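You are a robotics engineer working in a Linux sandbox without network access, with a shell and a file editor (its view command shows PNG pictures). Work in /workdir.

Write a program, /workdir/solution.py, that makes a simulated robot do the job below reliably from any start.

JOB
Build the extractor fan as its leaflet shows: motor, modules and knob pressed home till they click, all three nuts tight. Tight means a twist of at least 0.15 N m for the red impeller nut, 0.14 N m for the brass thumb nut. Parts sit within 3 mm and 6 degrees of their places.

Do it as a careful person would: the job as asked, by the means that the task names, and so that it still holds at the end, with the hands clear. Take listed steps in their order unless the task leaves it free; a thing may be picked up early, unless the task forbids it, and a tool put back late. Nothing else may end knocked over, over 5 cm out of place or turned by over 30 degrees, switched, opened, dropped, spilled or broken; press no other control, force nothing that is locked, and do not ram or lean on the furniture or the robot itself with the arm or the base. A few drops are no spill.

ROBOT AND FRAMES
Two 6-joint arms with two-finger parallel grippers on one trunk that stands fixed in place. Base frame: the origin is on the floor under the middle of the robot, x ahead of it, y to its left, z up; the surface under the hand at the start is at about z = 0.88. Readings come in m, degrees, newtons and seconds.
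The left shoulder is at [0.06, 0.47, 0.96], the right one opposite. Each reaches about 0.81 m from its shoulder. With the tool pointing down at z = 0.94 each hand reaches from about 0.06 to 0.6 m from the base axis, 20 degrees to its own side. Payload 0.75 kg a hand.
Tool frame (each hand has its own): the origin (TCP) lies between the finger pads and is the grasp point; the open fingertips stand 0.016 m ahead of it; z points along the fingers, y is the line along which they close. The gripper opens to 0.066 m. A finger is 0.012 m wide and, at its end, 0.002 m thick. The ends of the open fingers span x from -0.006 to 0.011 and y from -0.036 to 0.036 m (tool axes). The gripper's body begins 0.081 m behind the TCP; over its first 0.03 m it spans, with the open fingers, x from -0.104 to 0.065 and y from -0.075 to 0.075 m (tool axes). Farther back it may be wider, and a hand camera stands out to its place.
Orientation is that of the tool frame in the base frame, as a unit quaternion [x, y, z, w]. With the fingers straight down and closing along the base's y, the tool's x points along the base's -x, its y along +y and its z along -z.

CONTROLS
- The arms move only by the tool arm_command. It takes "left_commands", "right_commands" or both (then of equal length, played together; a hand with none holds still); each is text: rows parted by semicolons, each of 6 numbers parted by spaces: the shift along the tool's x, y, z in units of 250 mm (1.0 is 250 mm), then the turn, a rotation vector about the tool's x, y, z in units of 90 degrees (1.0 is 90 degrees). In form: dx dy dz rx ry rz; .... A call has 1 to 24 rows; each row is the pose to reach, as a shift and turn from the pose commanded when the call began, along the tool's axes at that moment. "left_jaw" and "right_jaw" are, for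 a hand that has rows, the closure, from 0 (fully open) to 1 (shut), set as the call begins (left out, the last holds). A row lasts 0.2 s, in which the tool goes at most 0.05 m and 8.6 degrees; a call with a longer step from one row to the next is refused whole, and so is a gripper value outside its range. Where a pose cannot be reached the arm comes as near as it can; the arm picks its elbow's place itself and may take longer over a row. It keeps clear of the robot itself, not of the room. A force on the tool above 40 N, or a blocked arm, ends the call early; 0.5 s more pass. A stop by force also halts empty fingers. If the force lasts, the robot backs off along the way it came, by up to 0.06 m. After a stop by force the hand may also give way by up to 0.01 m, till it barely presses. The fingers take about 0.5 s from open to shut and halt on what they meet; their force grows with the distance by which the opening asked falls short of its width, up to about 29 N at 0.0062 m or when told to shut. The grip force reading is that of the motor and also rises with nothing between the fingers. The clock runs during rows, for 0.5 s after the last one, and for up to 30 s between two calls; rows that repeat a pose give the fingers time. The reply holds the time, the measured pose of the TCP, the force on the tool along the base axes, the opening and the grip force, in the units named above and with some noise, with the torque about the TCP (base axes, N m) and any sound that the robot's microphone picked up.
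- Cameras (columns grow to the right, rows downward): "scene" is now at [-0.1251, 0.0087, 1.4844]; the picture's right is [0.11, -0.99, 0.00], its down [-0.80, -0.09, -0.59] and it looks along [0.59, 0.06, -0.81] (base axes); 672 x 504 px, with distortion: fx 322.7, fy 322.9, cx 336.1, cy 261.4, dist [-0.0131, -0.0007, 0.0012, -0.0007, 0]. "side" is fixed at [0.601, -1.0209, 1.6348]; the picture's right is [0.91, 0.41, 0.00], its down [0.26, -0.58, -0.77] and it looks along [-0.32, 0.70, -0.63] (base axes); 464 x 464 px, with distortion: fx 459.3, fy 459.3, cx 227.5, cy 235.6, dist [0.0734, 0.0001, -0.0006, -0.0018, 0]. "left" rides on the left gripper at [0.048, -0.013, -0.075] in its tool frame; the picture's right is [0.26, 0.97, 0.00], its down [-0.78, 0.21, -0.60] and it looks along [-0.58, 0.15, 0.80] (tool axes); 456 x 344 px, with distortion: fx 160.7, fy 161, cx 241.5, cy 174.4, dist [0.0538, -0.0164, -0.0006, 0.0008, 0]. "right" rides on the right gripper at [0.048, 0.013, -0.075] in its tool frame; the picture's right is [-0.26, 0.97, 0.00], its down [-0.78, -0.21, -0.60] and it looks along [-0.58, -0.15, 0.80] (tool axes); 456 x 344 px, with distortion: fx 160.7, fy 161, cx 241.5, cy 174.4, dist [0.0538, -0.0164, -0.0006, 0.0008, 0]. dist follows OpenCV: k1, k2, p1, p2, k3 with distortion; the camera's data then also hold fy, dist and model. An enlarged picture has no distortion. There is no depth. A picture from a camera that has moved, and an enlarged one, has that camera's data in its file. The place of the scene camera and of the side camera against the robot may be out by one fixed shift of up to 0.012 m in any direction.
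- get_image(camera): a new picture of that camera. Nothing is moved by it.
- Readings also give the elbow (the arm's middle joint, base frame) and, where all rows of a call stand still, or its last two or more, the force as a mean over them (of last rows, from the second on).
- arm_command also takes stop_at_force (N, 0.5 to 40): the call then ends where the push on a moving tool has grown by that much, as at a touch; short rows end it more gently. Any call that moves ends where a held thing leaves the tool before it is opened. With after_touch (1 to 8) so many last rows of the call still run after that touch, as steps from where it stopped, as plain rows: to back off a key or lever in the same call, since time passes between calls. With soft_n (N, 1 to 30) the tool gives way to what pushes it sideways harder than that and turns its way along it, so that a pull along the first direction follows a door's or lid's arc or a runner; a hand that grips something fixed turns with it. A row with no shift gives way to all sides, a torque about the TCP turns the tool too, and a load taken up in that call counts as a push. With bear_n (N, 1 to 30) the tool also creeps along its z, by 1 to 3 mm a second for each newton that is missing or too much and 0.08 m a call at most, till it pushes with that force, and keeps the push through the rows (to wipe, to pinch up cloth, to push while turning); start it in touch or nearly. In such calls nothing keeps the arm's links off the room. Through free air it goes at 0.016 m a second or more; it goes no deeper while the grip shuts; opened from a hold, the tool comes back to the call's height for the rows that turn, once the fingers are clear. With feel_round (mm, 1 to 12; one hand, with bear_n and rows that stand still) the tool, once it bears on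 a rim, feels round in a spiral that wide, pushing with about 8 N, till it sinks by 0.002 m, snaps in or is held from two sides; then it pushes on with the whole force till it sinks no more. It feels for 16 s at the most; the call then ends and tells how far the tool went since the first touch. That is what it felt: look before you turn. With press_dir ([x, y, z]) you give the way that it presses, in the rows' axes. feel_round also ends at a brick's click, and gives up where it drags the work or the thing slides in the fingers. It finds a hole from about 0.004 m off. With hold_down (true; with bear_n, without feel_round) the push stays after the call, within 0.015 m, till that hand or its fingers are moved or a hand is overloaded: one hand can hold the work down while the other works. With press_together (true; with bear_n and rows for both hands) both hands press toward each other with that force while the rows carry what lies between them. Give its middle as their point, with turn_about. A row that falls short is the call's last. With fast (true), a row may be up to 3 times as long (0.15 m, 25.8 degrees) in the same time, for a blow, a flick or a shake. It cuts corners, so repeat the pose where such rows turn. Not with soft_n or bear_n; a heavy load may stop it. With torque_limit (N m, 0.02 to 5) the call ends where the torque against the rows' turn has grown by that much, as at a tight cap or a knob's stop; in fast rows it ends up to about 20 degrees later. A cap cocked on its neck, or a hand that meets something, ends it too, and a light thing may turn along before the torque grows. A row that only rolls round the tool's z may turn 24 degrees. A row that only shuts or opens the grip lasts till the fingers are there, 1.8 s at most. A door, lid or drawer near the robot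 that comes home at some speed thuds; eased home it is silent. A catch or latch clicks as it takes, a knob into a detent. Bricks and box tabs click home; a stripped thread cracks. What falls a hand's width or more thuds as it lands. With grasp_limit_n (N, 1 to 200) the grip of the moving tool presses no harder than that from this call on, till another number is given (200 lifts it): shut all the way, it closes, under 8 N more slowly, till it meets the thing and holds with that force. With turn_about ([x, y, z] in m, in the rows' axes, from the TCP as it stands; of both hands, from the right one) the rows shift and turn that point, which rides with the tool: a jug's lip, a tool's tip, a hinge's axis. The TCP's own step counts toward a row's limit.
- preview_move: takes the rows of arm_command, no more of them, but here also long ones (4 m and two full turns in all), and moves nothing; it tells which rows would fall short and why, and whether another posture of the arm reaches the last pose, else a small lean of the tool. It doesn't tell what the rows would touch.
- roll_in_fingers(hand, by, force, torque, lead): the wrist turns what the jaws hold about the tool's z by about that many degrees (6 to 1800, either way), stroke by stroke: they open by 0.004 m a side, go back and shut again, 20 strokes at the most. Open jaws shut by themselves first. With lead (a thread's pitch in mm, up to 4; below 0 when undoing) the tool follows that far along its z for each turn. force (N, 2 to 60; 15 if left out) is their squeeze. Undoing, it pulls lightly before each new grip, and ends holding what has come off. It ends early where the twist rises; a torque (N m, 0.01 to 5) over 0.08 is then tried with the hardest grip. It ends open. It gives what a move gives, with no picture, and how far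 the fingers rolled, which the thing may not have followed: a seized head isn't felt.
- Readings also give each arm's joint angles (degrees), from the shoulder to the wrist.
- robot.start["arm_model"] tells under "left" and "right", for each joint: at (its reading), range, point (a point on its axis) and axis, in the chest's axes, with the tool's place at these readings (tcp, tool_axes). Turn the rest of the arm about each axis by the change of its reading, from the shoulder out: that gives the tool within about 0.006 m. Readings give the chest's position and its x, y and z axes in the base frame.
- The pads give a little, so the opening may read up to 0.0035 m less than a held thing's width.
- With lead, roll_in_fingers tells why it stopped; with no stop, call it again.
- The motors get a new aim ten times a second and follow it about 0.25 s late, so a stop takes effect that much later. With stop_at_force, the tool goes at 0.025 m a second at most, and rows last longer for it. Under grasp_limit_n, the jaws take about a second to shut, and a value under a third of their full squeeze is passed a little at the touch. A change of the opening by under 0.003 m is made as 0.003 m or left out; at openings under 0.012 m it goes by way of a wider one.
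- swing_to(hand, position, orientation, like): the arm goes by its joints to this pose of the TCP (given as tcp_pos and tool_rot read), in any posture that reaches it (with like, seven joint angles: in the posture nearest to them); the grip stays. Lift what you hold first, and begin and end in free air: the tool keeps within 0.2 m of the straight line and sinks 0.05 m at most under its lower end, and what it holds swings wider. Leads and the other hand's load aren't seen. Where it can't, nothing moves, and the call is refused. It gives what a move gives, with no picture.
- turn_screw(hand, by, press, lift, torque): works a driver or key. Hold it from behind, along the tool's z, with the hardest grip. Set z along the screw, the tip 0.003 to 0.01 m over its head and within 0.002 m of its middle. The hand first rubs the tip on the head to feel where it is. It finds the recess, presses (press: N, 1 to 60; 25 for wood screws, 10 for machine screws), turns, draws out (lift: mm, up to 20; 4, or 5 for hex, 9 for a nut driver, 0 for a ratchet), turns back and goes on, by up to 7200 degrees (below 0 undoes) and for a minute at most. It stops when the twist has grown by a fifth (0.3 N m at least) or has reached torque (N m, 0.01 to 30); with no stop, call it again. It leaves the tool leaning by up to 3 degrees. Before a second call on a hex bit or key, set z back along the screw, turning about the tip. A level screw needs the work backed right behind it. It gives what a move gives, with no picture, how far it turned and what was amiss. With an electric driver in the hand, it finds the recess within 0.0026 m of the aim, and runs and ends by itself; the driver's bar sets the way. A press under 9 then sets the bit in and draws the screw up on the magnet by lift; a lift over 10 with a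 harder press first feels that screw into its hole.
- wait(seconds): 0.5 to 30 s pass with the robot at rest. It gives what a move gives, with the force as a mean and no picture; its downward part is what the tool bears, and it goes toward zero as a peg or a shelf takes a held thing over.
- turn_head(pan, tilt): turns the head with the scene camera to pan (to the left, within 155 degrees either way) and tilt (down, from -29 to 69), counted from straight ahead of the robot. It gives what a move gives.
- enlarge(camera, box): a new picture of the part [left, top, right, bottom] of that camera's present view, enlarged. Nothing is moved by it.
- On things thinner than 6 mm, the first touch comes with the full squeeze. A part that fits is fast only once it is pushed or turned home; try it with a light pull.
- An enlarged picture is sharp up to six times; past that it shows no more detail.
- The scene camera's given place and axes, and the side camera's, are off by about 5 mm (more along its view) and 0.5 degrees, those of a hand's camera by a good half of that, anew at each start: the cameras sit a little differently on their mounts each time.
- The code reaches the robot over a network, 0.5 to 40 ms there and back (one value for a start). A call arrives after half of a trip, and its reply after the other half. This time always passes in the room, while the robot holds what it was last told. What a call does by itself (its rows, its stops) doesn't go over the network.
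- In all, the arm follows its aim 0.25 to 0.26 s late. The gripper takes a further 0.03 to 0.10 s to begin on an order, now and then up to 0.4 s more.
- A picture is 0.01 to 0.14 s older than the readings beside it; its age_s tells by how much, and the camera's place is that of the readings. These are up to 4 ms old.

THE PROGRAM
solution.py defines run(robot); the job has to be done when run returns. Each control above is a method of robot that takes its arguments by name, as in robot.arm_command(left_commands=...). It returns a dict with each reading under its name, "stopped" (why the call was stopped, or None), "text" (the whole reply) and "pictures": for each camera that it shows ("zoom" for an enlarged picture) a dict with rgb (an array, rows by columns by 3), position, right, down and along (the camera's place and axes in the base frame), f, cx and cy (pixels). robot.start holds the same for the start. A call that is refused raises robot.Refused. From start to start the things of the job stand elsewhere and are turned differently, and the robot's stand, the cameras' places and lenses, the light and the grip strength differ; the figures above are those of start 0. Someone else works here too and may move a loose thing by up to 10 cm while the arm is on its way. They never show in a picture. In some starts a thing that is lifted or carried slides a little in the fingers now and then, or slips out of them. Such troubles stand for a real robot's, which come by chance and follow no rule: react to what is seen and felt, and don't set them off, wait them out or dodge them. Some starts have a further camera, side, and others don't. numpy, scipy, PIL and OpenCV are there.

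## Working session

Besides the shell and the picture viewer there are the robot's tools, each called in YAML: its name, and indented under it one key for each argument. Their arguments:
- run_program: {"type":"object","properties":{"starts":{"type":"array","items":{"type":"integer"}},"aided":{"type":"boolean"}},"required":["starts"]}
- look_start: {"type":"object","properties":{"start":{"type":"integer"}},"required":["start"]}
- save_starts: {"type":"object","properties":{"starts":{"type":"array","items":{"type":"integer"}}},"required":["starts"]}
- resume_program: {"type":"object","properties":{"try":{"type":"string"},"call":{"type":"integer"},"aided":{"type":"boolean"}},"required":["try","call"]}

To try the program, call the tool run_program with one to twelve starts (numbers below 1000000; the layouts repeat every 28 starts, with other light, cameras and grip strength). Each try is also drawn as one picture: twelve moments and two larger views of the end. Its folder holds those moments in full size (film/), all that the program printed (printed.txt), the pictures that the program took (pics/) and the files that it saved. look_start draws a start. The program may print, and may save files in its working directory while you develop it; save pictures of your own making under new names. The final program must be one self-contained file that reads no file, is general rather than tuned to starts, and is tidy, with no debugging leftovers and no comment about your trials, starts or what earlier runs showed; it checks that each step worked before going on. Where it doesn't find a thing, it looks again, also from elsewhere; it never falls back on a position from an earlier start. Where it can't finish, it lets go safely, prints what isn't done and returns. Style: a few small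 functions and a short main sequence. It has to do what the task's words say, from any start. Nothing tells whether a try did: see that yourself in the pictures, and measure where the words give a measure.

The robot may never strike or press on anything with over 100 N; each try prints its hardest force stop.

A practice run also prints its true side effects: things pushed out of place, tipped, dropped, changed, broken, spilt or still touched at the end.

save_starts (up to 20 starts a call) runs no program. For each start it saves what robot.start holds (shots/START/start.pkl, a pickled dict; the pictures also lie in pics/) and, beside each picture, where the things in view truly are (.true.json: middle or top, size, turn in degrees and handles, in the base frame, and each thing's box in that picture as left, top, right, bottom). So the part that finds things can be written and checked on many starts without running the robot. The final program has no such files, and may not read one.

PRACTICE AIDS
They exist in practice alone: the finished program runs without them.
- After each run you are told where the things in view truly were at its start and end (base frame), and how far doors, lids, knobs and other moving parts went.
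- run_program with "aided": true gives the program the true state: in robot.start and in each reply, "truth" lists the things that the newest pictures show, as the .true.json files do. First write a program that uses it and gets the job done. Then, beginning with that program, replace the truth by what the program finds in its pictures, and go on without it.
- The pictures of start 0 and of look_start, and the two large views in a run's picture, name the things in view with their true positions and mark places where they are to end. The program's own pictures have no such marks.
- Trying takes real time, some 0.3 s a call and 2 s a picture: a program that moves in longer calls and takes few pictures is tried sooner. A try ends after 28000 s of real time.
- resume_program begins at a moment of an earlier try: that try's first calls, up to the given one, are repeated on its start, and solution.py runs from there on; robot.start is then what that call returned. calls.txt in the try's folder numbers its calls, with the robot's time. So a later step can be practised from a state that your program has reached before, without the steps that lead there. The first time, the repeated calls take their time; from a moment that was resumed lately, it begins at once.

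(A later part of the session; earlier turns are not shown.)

```bash
cd /workdir && cat src/d_view.py src/f_arm.py src/g_rig.py
```

```text
# ---------------------------------------------------------------- pictures and fitting

class View:
    """A picture, the pose of its camera, and the (shape, pose) pairs that may hide things in it."""

    def __init__(self, picture, camera=None, screens=()):
        axes = np.column_stack([picture["right"], picture["down"], picture["along"]])
        self.given = pose(Rotation.from_matrix(axes).as_matrix(), picture["position"])
        self.camera = self.given if camera is None else camera
        self.screens = list(screens)
        self.f = np.array([picture["f"], picture.get("fy", picture["f"])])
        self.centre = np.array([picture["cx"], picture["cy"]]) - 0.25
        self.dist = np.asarray(picture.get("dist", np.zeros(5)), float)
        self.rgb = cv2.GaussianBlur(picture["rgb"].astype(np.float32), (0, 0), 0.7)
        self.size = np.array(self.rgb.shape[1::-1])
        self.dx = cv2.Scharr(self.rgb, -1, 1, 0) / 32
        self.dy = cv2.Scharr(self.rgb, -1, 0, 1) / 32
        self.grain = max(float(np.median(norm(self.dx, axis=2))), 0.5)
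        self.tint = None
        self._fields = {}

    @property
    def eye(self):
        return self.camera[:3, 3]

    def project(self, points):
        q = (points - self.eye) @ self.camera[:3, :3]
        xy = q[..., :2] / np.maximum(q[..., 2:], 0.005)
        if self.dist.any():
            k1, k2, p1, p2, _ = self.dist
            x, y = xy[..., 0], xy[..., 1]
            r2 = np.minimum(x * x + y * y, 4.0)
            xy = xy * (1 + k1 * r2 + k2 * r2 * r2)[..., None] + np.stack(
                [2 * p1 * x * y + p2 * (r2 + 2 * x * x), p1 * (r2 + 2 * y * y) + 2 * p2 * x * y], -1)
        return xy * self.f + self.centre

    def rays(self, pixels):
        matrix = np.array([[self.f[0], 0, self.centre[0]], [0, self.f[1], self.centre[1]], [0, 0, 1]])
        xy = cv2.undistortPoints(np.reshape(pixels, (-1, 1, 2)).astype(float), matrix, self.dist)[:, 0]
        return np.column_stack([xy, np.ones(len(xy))]) @ self.camera[:3, :3].T

    def ground(self, pixels, z):
        """Where the rays through these pixels meet the level plane at height z."""
        d = self.rays(pixels)
        return self.eye + d * (z - self.eye[2]) / np.minimum(d[:, 2:], -1e-3)

    def scale(self, point):
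        """Pixels a metre at that point."""
        return self.f[0] / max((point - self.eye) @ self.camera[:3, 2], 0.02)

    def shows(self, points, others=(), grow=-0.05 * MM):
        uv = self.project(points)
        seen = ((uv > 3) & (uv < self.size - 4)).all(1)
        seen &= (points - self.eye) @ self.camera[:3, 2] > 0.01
        for shape, T, by in [(s, T, 1.5 * MM) for s, T in self.screens] + [(s, T, grow) for s, T in others]:
            if seen.any():
                back = inv(T)
                seen[seen] = ~shape.cuts(apply(back, points[seen]), apply(back, self.eye), by)
        return seen

    def outline(self, shape, T, others=()):
        """The visible edge points of a shape and their directions, in the shape's frame."""
        rows = shape.edges_from(apply(inv(T), self.eye))
        rows = rows[self.shows(apply(T, rows[:, :3] + 0.15 * MM * rows[:, 6:]), [(shape, T), *others])]
        return rows[:, :3], rows[:, 3:6]

    def trace(self, points, along, T):
        """Pixels and normals of edge points."""
        uv = self.project(apply(T, points))
        tangent = unit(self.project(apply(T, points + 0.1 * MM * along)) - uv)
        return uv, tangent[:, ::-1] * [-1, 1]

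    def tones(self, points):
        """The colours at some points, in logarithms: red over green, blue over green, brightness."""
        logs = np.log(sample(self.rgb, self.project(points)) + 8)
        return np.stack([logs[..., 0] - logs[..., 1], logs[..., 2] - logs[..., 1], logs.max(-1)], -1)

    def likeness(self, points, colour):
        """From 0 to 1, how well the colour at each point goes with that one."""
        return np.exp(-0.5 * (((self.tones(points) - self.tint - colour[0]) / colour[1]) ** 2).sum(-1))

    def field(self, blur):
        """The direction of the edges at each pixel, as cosine and sine of the doubled angle."""
        if blur not in self._fields:
            xx, yy, xy = ((a * b).sum(2) for a, b in ((self.dx, self.dx), (self.dy, self.dy), (self.dx, self.dy)))
            power = xx + yy
            level = power + cv2.GaussianBlur(power, (0, 0), 2.0) + (2.5 * self.grain) ** 2
            field = 1.5 * np.dstack([xx - yy, 2 * xy]) / level[..., None]
            self._fields[blur] = cv2.GaussianBlur(field, (0, 0), blur) * np.sqrt(1 + blur * blur / 2)
        return self._fields[blur]

    def agreement(self, uv, normals, blur):
        """How well the picture's edges at these pixels run the way that the normals say."""
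        field = sample(self.field(blur), uv)
        nx, ny = normals[..., 0], normals[..., 1]
        return field[..., 0] * (nx * nx - ny * ny) + field[..., 1] * 2 * nx * ny

    def nearest_edges(self, uv, normals, reach):
        """For each edge point, the distance along its normal to an edge in the picture, and a weight."""
        steps = np.arange(-np.ceil(reach) - 1, np.ceil(reach) + 1.1, 0.5)
        line = uv[:, None] + steps[:, None] * normals[:, None]
        side = normals[:, None, ::-1] * [-1, 1]
        dx, dy = (sum(sample(g, line + k * side) for k in (-1.2, 0, 1.2)) / 3 for g in (self.dx, self.dy))
        nx, ny = normals[:, None, :1], normals[:, None, 1:]
        across, along = norm(dx * nx + dy * ny, axis=2), norm(dx * ny - dy * nx, axis=2)
        left, mid, right = across[:, :-2], across[:, 1:-1], across[:, 2:]
        strength = mid ** 2 / (mid ** 2 + (2.5 * self.grain) ** 2 + (0.3 * across.max(1, keepdims=True)) ** 2)
        strength *= (mid > left) & (mid >= right) & (along[:, 1:-1] < 0.6 * mid)
        best = (strength * np.exp(-(steps[1:-1] / reach) ** 2)).argmax(1)
        a, b, c, weight = (v[np.arange(len(uv)), best] for v in (left, mid, right, strength))
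        return steps[1:-1][best] + np.clip(0.25 * (a - c) / np.minimum(a - 2 * b + c, -1e-6), -0.5, 0.5), weight


def sample(image, uv):
    flat = uv.reshape(-1, 2).astype(np.float32)
    grid = np.resize(flat, (len(flat) // 512 + 1, 512, 2))
    values = cv2.remap(image, grid, None, cv2.INTER_LINEAR).reshape(len(grid) * 512, -1)
    return values[:len(flat)].reshape(*uv.shape[:-1], -1)


def leeway(turn, move, axes=None):
    """The spread of a pose: degrees about and millimetres along three axes."""
    axes = np.eye(3) if axes is None else axes[:3, :3]
    spread = np.zeros((6, 6))
    spread[:3, :3], spread[3:, 3:] = axes * turn, axes * move * MM
    return spread


def nudged(T, pivot, twist):
    return shift(twist[3:]) @ turn_about(pivot, twist[:3]) @ T


class Search:
    """Coarse matching: the outline moves over the picture as far as the spread of its pose allows."""

    def __init__(self, view, shape, T, spread, pivot, others=()):
        points, along = view.outline(shape, T, others)
        pick = np.linspace(0, len(points) - 1, min(len(points), 240)).astype(int)
        points, along = points[pick], along[pick]
        self.view = view
        self.uv, self.normals = view.trace(points, along, T)
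        _, sizes, self.basis = np.linalg.svd(spread / np.repeat([[1], [MM]], 3, 0), full_matrices=False)
        self.basis = self.basis[sizes > 1e-6]
        moved = [view.project(apply(nudged(T, pivot, 0.1 * spread @ z), points)) for z in self.basis]
        self.flow = ((np.array(moved) - self.uv) * 10).astype(np.float32)

    def scores(self, z, blur):
        uv = self.uv.astype(np.float32) + np.tensordot(z.astype(np.float32), self.flow, 1)
        return self.view.agreement(uv, self.normals, blur).mean(-1) - 0.004 * (z * z).sum(-1)

    def shifts(self, keep):
        """The best shifts of the whole outline, and the width of the grid that they lie on."""
        common = self.flow.mean(1)
        cover = common.T @ common + 0.25 * np.eye(2)
        step = max(round(np.sqrt(cover.diagonal().max()) / 5), 1)
        du, dv = (np.arange(-n, n + 1) * step for n in np.ceil(3 * np.sqrt(cover.diagonal()) / step))
        z = np.stack(np.meshgrid(du, dv), -1) @ inv(cover) @ common.T
        score = self.scores(z, 0.6 * step + 0.4)
        peaks = score == ndimage.maximum_filter(score, 3)
        return z[peaks][np.argsort(-score[peaks])[:keep]], step

    def candidates(self, keep):
        if len(self.uv) < 8:
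            return []
        z, step = self.shifts(8)
        across = (self.flow * self.normals).sum(2) / np.sqrt(len(self.uv))
        ways, sizes, _ = np.linalg.svd(across, full_matrices=False)
        random = np.random.default_rng(0)
        for jitter in np.geomspace(2 * step + 2, 1.0, 6):
            steps = random.normal(size=(900, len(sizes))) * np.minimum(jitter / 2 / (sizes + 1e-6), 0.8)
            z = np.vstack([z, z[np.arange(900) % len(z)] + steps * random.random((900, 1)) * 1.6 @ ways.T])
            z = z[np.argsort(-self.scores(z, round(0.3 * jitter + 0.6, 1)))[:150]]
            apart = norm((z[:, None] - z) @ ways * sizes, axis=2) > max(0.4 * jitter, 1.2)
            z = z[(apart | np.triu(np.ones_like(apart))).all(1)][:16]
        return z[:keep] @ self.basis


class Fit:
    """The pose near T at which a shape's edges match those of the views best."""

    def __init__(self, views, shape, T, spread, pivot=None, others=(), start=None, reach=3.0):
        pivot = apply(T, shape.corners.mean(0)) if pivot is None else pivot
        z = np.zeros(spread.shape[1]) if start is None else start.copy()
        self.score, self.count, self.information = 0.0, 0, np.eye(len(z))
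        finest = max(view.f[0] for view in views)
        for r in (reach, 0.7 * reach, 0.4 * reach + 1, 0.2 * reach + 1.4, 0.1 * reach + 1.2):
            self.T = nudged(T, pivot, spread @ z)
            terms = [self._terms(view, shape, spread, pivot + (spread @ z)[3:], others, max(r * view.f[0] / finest, 1.5))
                     for view in views]
            J, gap, weight = (np.concatenate(t) for t in zip(*terms))
            if len(gap) < 8:
                return
            step = np.zeros(len(z))
            for width in (r, r / 2, r / 3):
                w = weight / (1 + ((gap - J @ step) / width) ** 2) ** 2 / max(r / 2, 1) ** 2
                self.information = J.T @ (J * w[:, None]) + np.eye(len(z))
                step = np.linalg.solve(self.information, J.T @ (w * gap) - z)
            z += step
        self.T, self.z, self.count = nudged(T, pivot, spread @ z), z, len(gap)
        self.score = float((weight * np.exp(-((gap - J @ step) / 1.2) ** 2)).mean())

    def _terms(self, view, shape, spread, pivot, others, reach):
        points, along = view.outline(shape, self.T, others)
        if not len(points):
            return np.zeros((0, spread.shape[1])), np.zeros(0), np.zeros(0)
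        uv, normals = view.trace(points, along, self.T)
        world = apply(self.T, points)
        slope = np.stack([((view.project(world + 1e-5 * e) - uv) * normals).sum(1) * 1e5 for e in (X, Y, Z)], 1)
        J = np.hstack([np.radians(np.cross(world - pivot, slope)), slope]) @ spread
        return (J, *view.nearest_edges(uv, normals, reach))


def register(views, shape, T, spread, pivot=None, others=(), keep=2):
    """Like Fit, but from farther off. The first view is searched, and any closer ones refine what it gives."""
    pivot = apply(T, shape.corners.mean(0)) if pivot is None else pivot
    starts = [*Search(views[0], shape, T, spread, pivot, others).candidates(keep)] or [None]
    best = max((Fit(views[:1], shape, T, spread, pivot, others, z) for z in starts), key=lambda fit: fit.score)
    return Fit(views, shape, T, spread, pivot, others, best.z, 8) if views[1:] and best.count else best


# ---------------------------------------------------------------- the arms

class Arm:
    """One arm. Its poses are true ones: the motors' readings with the joints' offsets added."""

    SOFTNESS = np.array([0.28, 0.38, 0.25, 0.7, 0.65, 2.0])  # degrees for each N m

    def __init__(self, rig, side):
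        self.rig, self.side = rig, side
        self.chain = Chain(rig.reply["arm_model"][side], np.array(rig.reply["chest position"]))
        self.given_mount = inv(self.read) @ View(rig.reply["pictures"][side]).given
        self.mount = self.given_mount
        self.offsets, self.calibrated = np.zeros(6), False
        self.trim = np.zeros(6)
        self.aim, self.trust = self.read, 1
        self.held, self.grip, self.taken_from = None, None, None

    def reading(self, name):
        return np.array(self.rig.reply[f"{self.side}_{name}"])

    @property
    def read(self):
        return pose(Rotation.from_quat(self.reading("tool_rot")).as_matrix(), self.reading("tcp_pos"))

    @property
    def q(self):
        return self.chain.joints(self.read) + self.offsets

    @property
    def T(self):
        return self.chain.tool(self.q)

    @property
    def load(self):
        """The pose of the held part in the tool's frame."""
        return inv(self.grip.T)

    @property
    def gap(self):
        return float(self.reading("finger_gap"))

    def track_aim(self, known):
        """The commanded pose is not reported, but shows in the motors' torque."""
        points, axes, _ = self.chain.frames(self.q)
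        torque = np.r_[(axes[:3] * np.cross(points[4] - points[:3], self.reading("wrist_force"))).sum(1),
                       axes[3:] @ self.reading("moment")]
        self.trust = min(self.trust + 1, 8) if known else 1
        self.aim = between(self.aim, self.chain.tool(self.q - self.offsets - self.SOFTNESS * torque), 1 / self.trust)

    def command(self, aims, gap=None, **options):
        """Sends one call whose rows are these commanded poses; tells whether it ran to its end."""
        steps = [inv(self.aim) @ T for T in aims]
        rows = [" ".join(f"{v:.5f}" for v in [*(D[:3, 3] / 0.25), *(rotvec(D) / 90)]) for D in steps]
        options[f"{self.side}_commands"] = ";".join(rows)
        if gap is not None:
            options[f"{self.side}_jaw"] = float(np.clip(1 - gap / WIDEST, 0, 1))
        reply = self.rig.call("arm_command", **options)
        ended = not reply["stopped"] and "out of reach" not in reply["text"]
        self.aim = aims[-1]
        self.track_aim(ended and not options.keys() & {"bear_n", "soft_n"})
        return ended

    def stay(self, rows, gap=None, **options):
        return self.command([self.aim] * rows, gap, **options)

    def slack(self):
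        """Degrees by which the aim of a joint must lead it, either way, to overcome its friction."""
        load = norm(self.chain.frames(self.q)[0][4, :2] - self.chain.shoulder[:2])
        return np.array([[-0.07, -0.3 - 2.2 * load, -0.3, -0.06, -0.2, -0.05], [0.07, 0.35 + load, 0.25, 0.06, 0.2, 0.05]])

    def follow(self, path, pace=1.0, rest=1, learn=0.0, **options):
        """Goes through a list of joint angles; with learn, that share of the error is made up for from then on."""
        if path[-1][4] < 6:
            raise Trouble(f"the {self.side} wrist can't bend that way")
        at, slack = self.q, self.slack()
        aims = [self.chain.joints(self.aim) + self.offsets]
        lead = np.clip(aims[0] - at - self.trim, *slack * 0.6)
        for q in path:
            moving = abs(q - at) > 0.08
            lead = np.where(moving, np.where(q > at, slack[1], slack[0]), lead)
            at = np.where(moving, q, at)
            aims.append(q + lead + self.trim)
        rows = [self.chain.tool(q - self.offsets) for q in self.paced(aims, pace)]
        rows += rows[-1:] * rest
        for chunk in np.array_split(rows, (len(rows) - 1) // 24 + 1):
            if not self.command(chunk, **options):
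                return False
        self.trim = self.trim + learn * np.clip(path[-1] - self.q, -1, 1)
        return True

    def paced(self, aims, pace):
        """Evenly spaced rows along a path of joint aims."""
        fine = np.vstack([np.linspace(a, b, int(abs(b - a).max() / 2) + 2)[1:] for a, b in zip(aims, aims[1:])])
        fine = np.vstack([aims[0], fine])
        poses = [self.chain.tool(q) for q in fine]
        steps = [max(norm(B[:3, 3] - A[:3, 3]) / 0.038, norm(rotvec(inv(A) @ B)) / 7.2) for A, B in zip(poses, poses[1:])]
        clock = np.r_[0, np.cumsum(steps)] / pace
        times = np.linspace(0, clock[-1], int(clock[-1]) + 2)[1:]
        return list(np.column_stack([np.interp(times, clock, column) for column in fine.T]))

    def straight(self, T):
        """Joint angles along the straight way to a pose."""
        start = self.T
        n = int(max(norm(T[:3, 3] - start[:3, 3]) / (6 * MM), norm(rotvec(inv(start) @ T)) / 4)) + 1
        return [self.chain.joints(between(start, T, (k + 1) / n)) for k in range(n)]

    def line(self, T, pace=0.35, **options):
        return self.follow(self.straight(T), pace, **options)

    def bear(self, force):
        """Leans straight down with about that force; the shoulder is left ready to follow what gives way."""
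        points, axes, T = self.chain.frames(self.q)
        lead = self.SOFTNESS * (axes * np.cross(T[:3, 3] - points, -force * Z)).sum(1)
        lead[1] += self.slack()[1, 1]
        goal = self.chain.tool(self.q + lead - self.offsets)
        self.command([between(self.aim, goal, share) for share in (*np.linspace(0, 1, 3 + int(force / 8))[1:], 1)])

    def glide(self, point, by):
        """Takes the load off and moves a point sideways, while friction holds the shoulder and so the height."""
        weights = np.array([0.1, 0.1, 1, 1 / MM, 1 / MM, 1 / MM])
        jacobian = self.chain.jacobian(self.q, point) * [1, 0, 1, 1, 1, 1] * weights[:, None]
        step = np.linalg.solve(jacobian.T @ jacobian + 0.05 * np.eye(6), jacobian.T @ (np.r_[0, 0, 0, by] * weights))
        step += self.slack()[1] * np.clip(step / 0.3, -1, 1)
        start = self.q - self.offsets + [0, 0.15, 0, 0, 0, 0]
        aims = [self.chain.tool(start + step * share) for share in (0, 0, 0.25, 0.5, 0.75, 1)]
        self.command([between(self.aim, aims[0], 0.5), *aims])

    def miss(self, T, point, height=0.5):
        """Millimetres by which a point of the tool's frame is off its place in a pose; the turn counts a little."""
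        off = (apply(self.T, point) - apply(T, point)) / MM
        return norm([*off[:2], height * off[2], 0.5 * norm(rotvec(inv(self.T) @ T))])

    def settle(self, T, back, within, point=FINGERTIP * MM * Z, height=0.5, tries=4):
        """Comes to a pose, and anew from a step back, till it is met well enough."""
        for k in range(tries):
            if k:
                self.line(shift(back) @ T, rest=0)
            self.line(T, 0.15, learn=0.5)
            if self.miss(T, point, height) < within:
                break

    def view(self, points=None):
        """A picture of the hand's camera; with points, an enlarged one that takes them in."""
        picture = self.rig.picture(self.side, self.blank(), points)
        view = View(picture, screens=[(finger_shape(self.gap), np.eye(4))])
        view.q, view.tint = self.chain.joints(view.given @ inv(self.given_mount)), self.blank().tint
        return self.placed(view)

    def placed(self, view):
        view.tool = self.chain.tool(view.q + self.offsets)
        view.camera = view.tool @ self.mount
        view.screens = [(view.screens[0][0], view.tool)]
        return view

    def blank(self):
        """The camera where it is now, for telling where things would show."""
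        view = self.rig.lenses[self.side]
        view.camera = self.T @ self.mount
        return view


# ---------------------------------------------------------------- the robot and what it knows of itself

class Trouble(Exception):
    """A step went wrong."""


class Rig:
    """The robot, with one running estimate of its joints' offsets, its head's error and the housing's place."""

    def __init__(self, robot):
        self.robot, self.reply = robot, robot.start
        self.lenses = {name: View(picture) for name, picture in robot.start["pictures"].items()}
        self.arms = [Arm(self, "left"), Arm(self, "right")]
        self.housing, self.parts = open_housing(), fan_parts()
        self.cover = next(part for part in self.parts if part.name == "cover")
        self.board = None
        self.clicks = 0
        joints = [0.8, 1.0, 1.0, 1.8, 1.5, 2.0]
        self.doubt = np.diag([*joints, *joints, 0.5, 0.5, 0.5, 8 * MM, 8 * MM, 8 * MM, 0, 0, 0])

    def call(self, name, **options):
        try:
            reply = getattr(self.robot, name)(**options)
        except self.robot.Refused as refusal:
            raise Trouble(f"{name} was refused: {refusal}") from None
        sounds = " ".join(line for line in reply["text"].splitlines() if line.startswith("heard"))
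        self.clicks += sounds.count("snap") - sounds.count("pop")
        if "left_tcp_pos" in reply:
            self.reply = reply
        return reply

    def picture(self, camera, lens, points=None):
        if points is None:
            return self.call("get_image", camera=camera)["pictures"][camera]
        uv = lens.project(points)
        half = lens.size / 2 * np.clip((np.ptp(uv, axis=0) / lens.size).max() * 1.1, 0.16, 0.99)
        middle = np.clip((uv.min(0) + uv.max(0)) / 2, half, lens.size - half)
        box = [int(v) for v in (*(middle - half), *(middle + half))]
        return self.call("enlarge", camera=camera, box=box)["pictures"]["zoom"]

    def view(self, points=None):
        """A picture of the scene camera; with points, an enlarged one that takes them in."""
        lens = self.lenses["scene"]
        view = View(self.picture("scene", lens, points), lens.camera)
        view.tint = lens.tint
        return view

    def others(self, *left_out):
        """The shapes and poses of the things that may hide another."""
        for arm in self.arms:
            if arm.held:
                arm.held.T = arm.T @ arm.load
        return [(p.shape, p.T) for p in (self.housing, *self.parts) if p.T is not None and p not in left_out]

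    @property
    def mounted(self):
        return [part for part in self.parts if part.mounted]

    @property
    def clicks_due(self):
        return sum(part.done and part.fixing == "click" for part in self.parts)

    def move_housing(self, T):
        for part in self.mounted:
            part.T = T @ inv(self.housing.T) @ part.T
        self.housing.T = T

    def doubt_housing(self, turn, move):
        """The housing may have shifted by so many degrees and millimetres."""
        spread = self.doubt @ self.doubt.T + np.diag(np.r_[np.zeros(18), turn, move * MM, move * MM] ** 2)
        self.doubt = np.linalg.cholesky(spread)

    def effects(self, eye, arm=None, q=None):
        """How each unknown shifts the housing as a camera at eye sees it."""
        effects = np.zeros((6, 21))
        if arm:
            first = 6 * self.arms.index(arm)
            effects[:, first:first + 6] = -arm.chain.jacobian(q, eye)
        else:
            effects[:, 12:18] = -np.eye(6)
        effects[:, 18] = [*Z, *np.radians(np.cross(Z, eye - self.housing.T[:3, 3]))]
        effects[3:5, 19:] = np.eye(2)
        return effects

    def sight_housing(self, views, arm=None, least=0.45):
        """Fits the housing in a camera's views and learns from it. Gives its pose as that camera sees it."""
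        eye, before = views[0].eye.copy(), views[0].camera
        effects = self.effects(eye, arm, views[0].q + arm.offsets if arm else None)
        spread = np.hstack([effects @ self.doubt, leeway(0.15, 0.6) if arm else leeway(0.03, 1.0)])
        fit = register(views, self.housing.shape, self.housing.T, spread, eye, self.others(self.housing))
        if fit.score < least or fit.count < 60:
            return None
        change = self.doubt @ fit.z[:21]
        self.doubt = self.doubt @ np.linalg.cholesky(inv(fit.information)[:21, :21])
        for each, offsets in zip(self.arms, change[:12].reshape(2, 6)):
            each.offsets = each.offsets + offsets
        head = self.lenses["scene"]
        head.camera = nudged(head.camera, head.eye, change[12:18])
        self.move_housing(nudged(self.housing.T, self.housing.T[:3, 3], np.r_[0, 0, change[18:], 0]))
        for view in views:
            view.camera = arm.placed(view).camera if arm else head.camera
        self.fit = fit
        return views[0].camera @ inv(before) @ fit.T
```

```bash
cd /workdir && cat src/h_room.py src/i_plan.py
```

```text
# ---------------------------------------------------------------- free space

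COUNTER, BOARD = 0.880, 0.889
BOARD_SHAPE = Shape(6).box(110, 380, -9, 0)
# What stands round the board: x from, x to, y from, y to (from the board's middle) and height.
TOPS = ((-0.14, 0.6, -0.9, 0.385, COUNTER), (-0.11, 0.11, -0.38, 0.38, BOARD))
FLAT_CLUTTER = ((0.130, 0.182, -0.140, 0.060, 0.897), (0.130, 0.188, -0.234, -0.186, 0.892),
                (0.122, 0.175, -0.425, -0.286, 0.922))
TALL_CLUTTER = ((0.131, 0.193, 0.143, 0.167, 0.976), (0.139, 0.185, 0.132, 0.178, 0.976),
                (0.150, 0.174, 0.124, 0.186, 0.976), (0.197, 0.6, -0.19, 0.066, 0.95), (0.18, 0.6, -0.46, -0.255, 0.95),
                (0.215, 0.6, -0.46, -0.255, 1.01), (0.235, 0.6, 0.13, 0.40, 1.11), (0.34, 0.6, -0.9, 0.9, 1.40),
                (-0.1, 0.2, -0.9, -0.405, 0.90), (-0.1, -0.05, -0.9, -0.405, 1.0), (-0.05, 0.06, -0.9, -0.405, 1.15),
                (0.06, 0.6, -0.9, -0.48, 1.15))
TIGHT, CLOSE, ROOMY, WIDE, HIGH = range(5)


class Terrain:
    """The height of everything on the counter but for some parts, with several margins."""

    CELL = 2 * MM
    CORNER, SIZE = np.array([-0.1, -0.9]), np.array([500, 900])
    MARGINS = ((-1, 0), (1, 1), (3, 2.5), (6, 10), (10, 22))  # cells sideways, millimetres upward

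    def __init__(self, rig, *left_out):
        heights = self.with_boxes(np.full(self.SIZE, COUNTER - 0.02, np.float32), rig, *TOPS, *TALL_CLUTTER)
        for part in (rig.housing, *rig.parts):
            if part.T is not None and part not in (*left_out, *(arm.held for arm in rig.arms)):
                points = apply(part.T, part.skin)
                np.maximum.at(heights, tuple(self.cells(points).T), points[:, 2].astype(np.float32))
        self.maps = [np.maximum(cv2.erode(heights, np.ones((3, 3))), heights - 6 * MM)]
        heights = self.with_boxes(heights, rig, *FLAT_CLUTTER)
        for n, up in self.MARGINS[1:]:
            self.maps.append(cv2.dilate(heights, cv2.getStructuringElement(cv2.MORPH_ELLIPSE, (2 * n + 1,) * 2)) + up * MM)

    def with_boxes(self, heights, rig, *boxes):
        for x0, x1, y0, y1, top in boxes:
            outline = self.cells(apply(rig.board, np.array([[x0, y0, 0], [x1, y0, 0], [x1, y1, 0], [x0, y1, 0]])))
            heights = np.maximum(heights, cv2.fillConvexPoly(np.zeros_like(heights), outline[:, ::-1].copy(), top))
        return heights

    def cells(self, points):
        return np.clip(np.rint((points[..., :2] - self.CORNER) / self.CELL), 0, self.SIZE - 1).astype(np.int32)

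    def lack(self, poses, points, margin):
        """For each pose, how much higher it would have to be to keep the points clear."""
        lacks = []
        for chunk in np.array_split(poses.astype(np.float32), len(poses) // 500 + 1):
            placed = points.astype(np.float32) @ chunk[:, :3, :3].transpose(0, 2, 1) + chunk[:, None, :3, 3]
            cells = self.cells(placed)
            lacks.append((self.maps[margin][cells[..., 0], cells[..., 1]] - placed[..., 2]).max(1, initial=-1))
        return np.concatenate(lacks)

    def in_sight(self, points, eyes):
        """For each eye, which of the points nothing hides from it."""
        ways, clear = unit(eyes[:, None] - points), True
        for distance in np.arange(0.004, 0.15, 0.004):
            cells = self.cells(points + distance * ways)
            clear &= self.maps[CLOSE][cells[..., 0], cells[..., 1]] < points[:, 2] + distance * ways[..., 2]
        return clear

    def admits(self, poses, gap, margin):
        """Which poses of the tool are free; the hand's body gets a wider margin than the fingers."""
        tips, body = gripper_points(round(gap, 3))
        free = np.ones(len(poses), bool)
        wider = margin + (margin != TIGHT)
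        for points, level in ((body[::23], wider), (tips[::11], margin), (body, wider), (tips, margin)):
            if free.any():
                free[free] = self.lack(poses[free], points, level) < 0
        return free


def travel(arm, goal, **options):
    """Goes to a pose, high enough to pass over what lies between."""
    chain, start, end = arm.chain, arm.q, arm.chain.joints(goal)
    poses = np.array([chain.tool(q) for q in np.linspace(start, end, int(abs(end - start).max() / 2.5) + 3)])
    poses[:, :3, 3] = np.linspace(poses[0, :3, 3], goal[:3, 3], len(poses))
    points = np.vstack(gripper_points(round(max(arm.gap, options.get("gap", 0)), 2)))
    if arm.held:
        points = np.vstack([points, apply(arm.load, arm.held.coarse)])
    lack = Terrain(arm.rig).lack(poses, points, HIGH)
    height = max((poses[:, 2, 3] + lack)[lack > 0], default=0)

    def raised(T, share=1.0):
        return chain.joints(chain.reaching(shift(Z * max(height - T[2, 3], 0) * share) @ T))

    shares = np.linspace(0, 1, 5)
    path = [raised(poses[0], s) for s in shares] + [raised(T) for T in poses] + [raised(goal, s) for s in shares[::-1]]
    arm.trim = arm.trim / 2
    if not arm.follow(path, learn=0.3, **options):
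        raise Trouble(f"the {arm.side} arm was stopped on its way")


def folded(arm):
    return np.array([-40 if arm.side == "left" else 40, -42, 103, 0, 112, 0])


def park(rig, but=None):
    """Folds the arms back, out of each other's way and out of the head's view."""
    for arm in rig.arms:
        if arm is not but and abs(arm.q - folded(arm)).max() > 8:
            travel(arm, arm.chain.tool(folded(arm)))


def tool_turn(yaw, lean=0, towards=0):
    """The fingers point down, turned by yaw, and then lean out in the direction towards."""
    return rot(-lean * toward(towards + 90)) @ rot(Z * yaw) @ DOWN


def vantages(arm, target, distances):
    """Poses from which the hand's camera sees a point, just ahead of the fingers."""
    out = heading(target - arm.chain.shoulder)
    turns = [tool_turn(out + yaw, lean, out + aside) for yaw in range(-150, 151, 30)
             for lean, aside in ((0, 0), (15, 0), (20, -60), (20, 60), (30, 0), (35, -30), (35, 30), (45, 0), (15, 180))]
    poses = np.array([pose(turn, target - turn[:, 2] * d) for turn in turns for d in distances])
    return poses[arm.chain.margin(poses) > 4]


def calibrate(arm):
    """Learns the camera's place from the fingers, and the joints' offsets from a few views of the housing."""
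    rig, sightings = arm.rig, 0
    poses = vantages(arm, apply(rig.housing.T, 0.02 * Z), (0.12, 0.16, 0.2))
    poses = poses[poses[:, 2, 3] > BOARD + 0.125]
    park(rig, arm)
    for k in range(4):
        joints = arm.chain.joints(poses)
        spreads = [rig.effects(T[:3, 3], arm, q) @ rig.doubt / np.repeat([[0.15], [0.6 * MM]], 3, 0) for T, q in zip(poses, joints)]
        worth = [np.linalg.slogdet(s @ s.T + np.eye(6))[1] for s in spreads] - abs(joints - arm.q).max(1) / 80
        travel(arm, poses[np.argmax(worth)], gap=WIDEST)
        if k == 0:
            find_mount(arm)
            take_tint(rig, arm.blank(), arm.view())
        sightings += rig.sight_housing([arm.view(rig.housing.corners)], arm) is not None
    if sightings < 3:
        raise Trouble(f"the {arm.side} camera does not show the housing")
    arm.calibrated = True


def find_mount(arm):
    fingers = finger_shape(arm.gap)
    view = arm.view(apply(arm.T, fingers.edges[fingers.edges[:, 2] > -0.025, :3]))
    view.screens = []
    fit = register([view], fingers, view.tool, leeway(0.3, 2.5), view.eye, keep=5)
    if fit.score < 0.35:
        raise Trouble(f"the {arm.side} camera does not show the fingers")
    arm.mount = inv(fit.T) @ view.camera
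    arm.fit = fit


# ---------------------------------------------------------------- choosing grips, stopovers and the housing's place

STANDOFF = 0.035
BACK = shift(-STANDOFF * Z)


def posture_costs(arm, tools, rise=0.015):
    """What speaks against these poses of the tool, as far as the arm goes."""
    cost = np.full(tools.shape[:-2], np.inf)
    level = (tools[..., 2, 2] < -0.5) & (abs(tools[..., 2, 1]) < 0.45)
    level &= norm(tools[..., :3, 3] - arm.chain.shoulder, axis=-1) < 0.76
    tools = tools[level]
    q = arm.chain.joints(tools)
    margin = np.minimum(q - Chain.LOW, Chain.HIGH - q).min(1)
    for T in (shift(rise * Z) @ tools, tools @ BACK):
        margin[margin > 0] = np.minimum(margin[margin > 0], arm.chain.margin(T[margin > 0]))
    cost[level] = (np.where(margin > 0, 1 + 3 * np.exp(-abs(margin) / 8), np.inf) + 3 * (1 + tools[:, 2, 2])
                   + 8 * tools[:, 2, 1] ** 2 + 0.2 * (q[:, 5] / 180) ** 2)
    return cost


def room_costs(terrain, tools, grip):
    """What speaks against these poses of the tool, as far as the things round it go."""
    cost = np.full(len(tools), np.inf)
    k = np.flatnonzero(terrain.admits(tools, grip.ajar, TIGHT))
    k = k[terrain.admits(tools[k] @ BACK, grip.ajar, TIGHT)]
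    cost[k] = 5
    for gap, margin, price in ((grip.ajar, CLOSE, 1.7), (grip.opening, CLOSE, 1), (grip.opening, ROOMY, 0)):
        k = k[terrain.admits(tools[k], gap, margin)]
        cost[k] = price
    return cost


def grip_costs(arm, part, grip, placements, terrain, rise=0.015):
    """For each placement of the part, what speaks against the best pose of the tool with this grip, and that pose."""
    tools = placements[:, None] @ part.spins @ grip.T
    cost = posture_costs(arm, tools, rise) + (grip.lean / 90) ** 2
    if len(placements) > 1:
        cost[cost.argsort(1).argsort(1) >= 3] = np.inf
    reached = np.isfinite(cost)
    if reached.any():
        cost[reached] += room_costs(terrain, tools[reached], grip)
    best = cost.argmin(1)
    return cost[range(len(best)), best], tools[range(len(best)), best]


def home_costs(rig, part, holds, housings):
    """For each hold and each pose of the housing, what speaks against putting the part home."""
    terrain = Terrain(rig, part)
    costs = np.full((len(holds), len(housings)), np.inf)
    for k, (arm, grip) in enumerate(holds):
        if abs(grip.lean) <= (0 if part.fixing == "thread" else 34):
            tools = part.home @ part.spins @ grip.T
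            foot_hidden = grip.lean > 12 and grip.point[2] > 20 * MM and part.fixing == "click"
            room = room_costs(terrain, rig.housing.T @ tools, grip) + (grip.lean / 20) ** 2 + 8 * foot_hidden
            tools, room = tools[np.isfinite(room)], room[np.isfinite(room)]
            posture = posture_costs(arm, housings[:, None] @ tools, part.depth + 8 * MM)
            costs[k] = (2 * posture - 1 + room).min(1, initial=np.inf)
    return costs


def stopovers(rig, part, terrain):
    """Free places on the board, with the part upright or on its side."""
    headings = range(0, 360, 30)
    turns = [rot(Z * a) for a in headings[:1 if part.round else None]]
    if part.T[2, 2] < 0.5:
        side = toward(90 * round(heading(part.unspun(part.T)[2]) / 90))
        turns += [rot(Z * a) @ rot(swing(side, Z)) for a in headings]
    spots = apply(rig.board, np.array([[x, y, 0] for x in np.arange(-4, 5) * 0.021 for y in np.arange(-17, 18) * 0.021]))
    places = np.array([shift(spot) @ T for T in (part.resting(turn, 0 * Z) for turn in turns) for spot in spots])
    places = places[terrain.lack(places, part.coarse, WIDE) < (Terrain.MARGINS[WIDE][1] + 1) * MM]
    upright = places[:, 2, 2] > 0.5
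    random = np.random.default_rng(0)
    return np.vstack([random.permutation(places[upright])[:300], random.permutation(places[~upright])[:60]])


def holds_now(rig, part, terrain):
    """Each arm with each grip, what speaks against taking the part so, and the pose of the tool."""
    holds = [(arm, grip) for arm in rig.arms for grip in part.grips]
    here = [grip_costs(arm, part, grip, part.unspun(part.T)[None], terrain) for arm, grip in holds]
    return holds, np.array([cost[0] for cost, _ in here]), [tools[0] for _, tools in here]


def plan(rig, part):
    """The first move of the cheapest way to bring a part home: arm, grip, the tool's pose, and a stopover or None."""
    terrain = Terrain(rig, part)
    holds, first, tools = holds_now(rig, part, terrain)
    last = home_costs(rig, part, holds, rig.housing.T[None])[:, 0]
    if not np.isfinite(first.min() + last.min()):
        raise Trouble(f"the {part.name} or its place is out of reach")
    onward = last
    if (first + last).min() > first.min() + last.min() + 4:
        places = stopovers(rig, part, terrain)
        table = np.full((len(holds), len(places)), np.inf)
        for k, (arm, grip) in enumerate(holds):
            if first[k] < first.min() + 2.5 or last[k] < last.min() + 3 or part.T[2, 2] < 0.5 and 30 < abs(grip.lean) < 60:
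                table[k] = grip_costs(arm, part, grip, places, terrain)[0]
        for _ in range(3):
            via = table + (table + onward[:, None]).min(0) + 2 * norm(places[:, :2, 3] - part.T[:2, 3], axis=1) + 2
            onward = np.minimum(last, via.min(1, initial=np.inf))
    k = (first + onward).argmin()
    if not np.isfinite(first[k] + onward[k]):
        raise Trouble(f"there is no way to bring the {part.name} home")
    return *holds[k], tools[k], places[via[k].argmin()] if onward[k] < last[k] else None


def plan_aside(rig, part):
    """A move that takes away the loose neighbour which keeps the fingers from a part, or None."""
    def best_grip(*left_out):
        return holds_now(rig, part, Terrain(rig, part, *left_out))[1].min()

    now = best_grip()
    for other in rig.parts:
        if now < 7 or other is part or other.mounted or other.T is None:
            continue
        if norm(other.centre - part.centre) < other.radius + 0.12 and best_grip(other) < now - 4:
            terrain = Terrain(rig, other)
            holds, first, tools = holds_now(rig, other, terrain)
            places = stopovers(rig, other, terrain)
            apart = norm(places[:, :2, 3] - part.centre[:2], axis=1)
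            cheap = np.argsort(first)[:30]
            total = np.array([first[k] + grip_costs(holds[k][0], other, holds[k][1], places, terrain)[0] for k in cheap])
            total += np.where(apart > other.radius + 0.08, 5 * apart, np.inf)
            if np.isfinite(total.min(initial=np.inf)):
                k, place = np.unravel_index(total.argmin(), total.shape)
                return other, *holds[cheap[k]], tools[cheap[k]], places[place]
    return None


def slide_goals(rig):
    """Poses on the board to which the housing could slide, and what speaks against each."""
    steps = np.array([(x * 0.015, y * 0.02, a) for x in range(-5, 4) for y in range(-9, 10) for a in range(-60, 61, 20)])

    def after(steps):
        turns = Rotation.from_rotvec(np.outer(steps[:, 2], Z), degrees=True).as_matrix()
        poses = np.tile(rig.housing.T, (len(steps), 1, 1))
        poses[:, :3, :3] = turns @ poses[:, :3, :3]
        poses[:, :2, 3] += steps[:, :2]
        return poses

    corners = np.array([[x, y, 0, 1] for x in (-0.08, 0.08) for y in (-0.055, 0.055)])
    corners = corners @ (inv(rig.board) @ after(steps)).transpose(0, 2, 1)
    steps = steps[(abs(corners[..., :2]) < [0.11, 0.29]).all((1, 2))]
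    cost = 2.5 + 10 * norm(steps[:, :2], axis=1) + abs(steps[:, 2]) / 40
    ways = [inv(after(steps * share)).astype(np.float32) for share in np.linspace(0, 1, 7)]
    for part in rig.parts:
        if part.T is not None and not part.mounted:
            points = np.unique(np.round(apply(part.T, part.coarse)[:, :2] / 0.006), axis=0).astype(np.float32) * 0.006
            room = np.array([(abs(points @ B[:, :2, :2].transpose(0, 2, 1) + B[:, None, :2, 3]) - [0.09, 0.065]).max(2).min(1)
                             for B in ways])
            cost += 12 * (room.min(0) < np.minimum(room[0] - MM, 0.005)) / (0.1 if part.radius > 0.035 else 1)
            cost += 60 * np.maximum(np.minimum(room[0], 0.045) - room[-1].clip(min=0), 0)
    return after(steps), cost


def taking_costs(rig, part, *left_out):
    """Roughly, what speaks against getting a part into each hold, if need be by way of a stopover."""
    holds, first, _ = holds_now(rig, part, Terrain(rig, part, *left_out))
    if part.mounted:
        return holds, np.zeros((len(holds), 1))
    for arm in rig.arms:
        own = np.array([hold[0] is arm for hold in holds])
        first[own] = np.minimum(first[own], first[own].min() + 4)
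    return holds, np.minimum(first, first.min() + 7)[:, None]


def plan_slide(rig, part):
    """Arm, grip and goal for sliding the housing, if that makes the part or its place easier to reach."""
    holds, first = taking_costs(rig, part)
    staying = (first + home_costs(rig, part, holds, rig.housing.T[None])).min()
    if staying < 9:
        return None
    goals, cost = slide_goals(rig)
    apart = norm(goals[:, :2, 3] - part.centre[:2], axis=1) - norm(rig.housing.T[:2, 3] - part.centre[:2])
    first = np.where(apart > 0.05, taking_costs(rig, part, rig.housing, *rig.mounted)[1], first)
    cost += (first + home_costs(rig, part, holds, goals)).min(0)
    goals, cost = goals[cost < staying - 1], cost[cost < staying - 1]
    grips = np.array([grip.T for grip in rig.housing.grips])
    room = room_costs(Terrain(rig), rig.housing.T @ grips, rig.housing.grips[0])
    total = np.array([cost[:, None] + room + (posture_costs(arm, rig.housing.T @ grips)
                                              + posture_costs(arm, goals[:, None] @ grips)) / 2 for arm in rig.arms])
    if not total.min(initial=np.inf) < staying:
        return None
    side, goal, grip = np.unravel_index(total.argmin(), total.shape)
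    return rig.arms[side], rig.housing.grips[grip], goals[goal]
```

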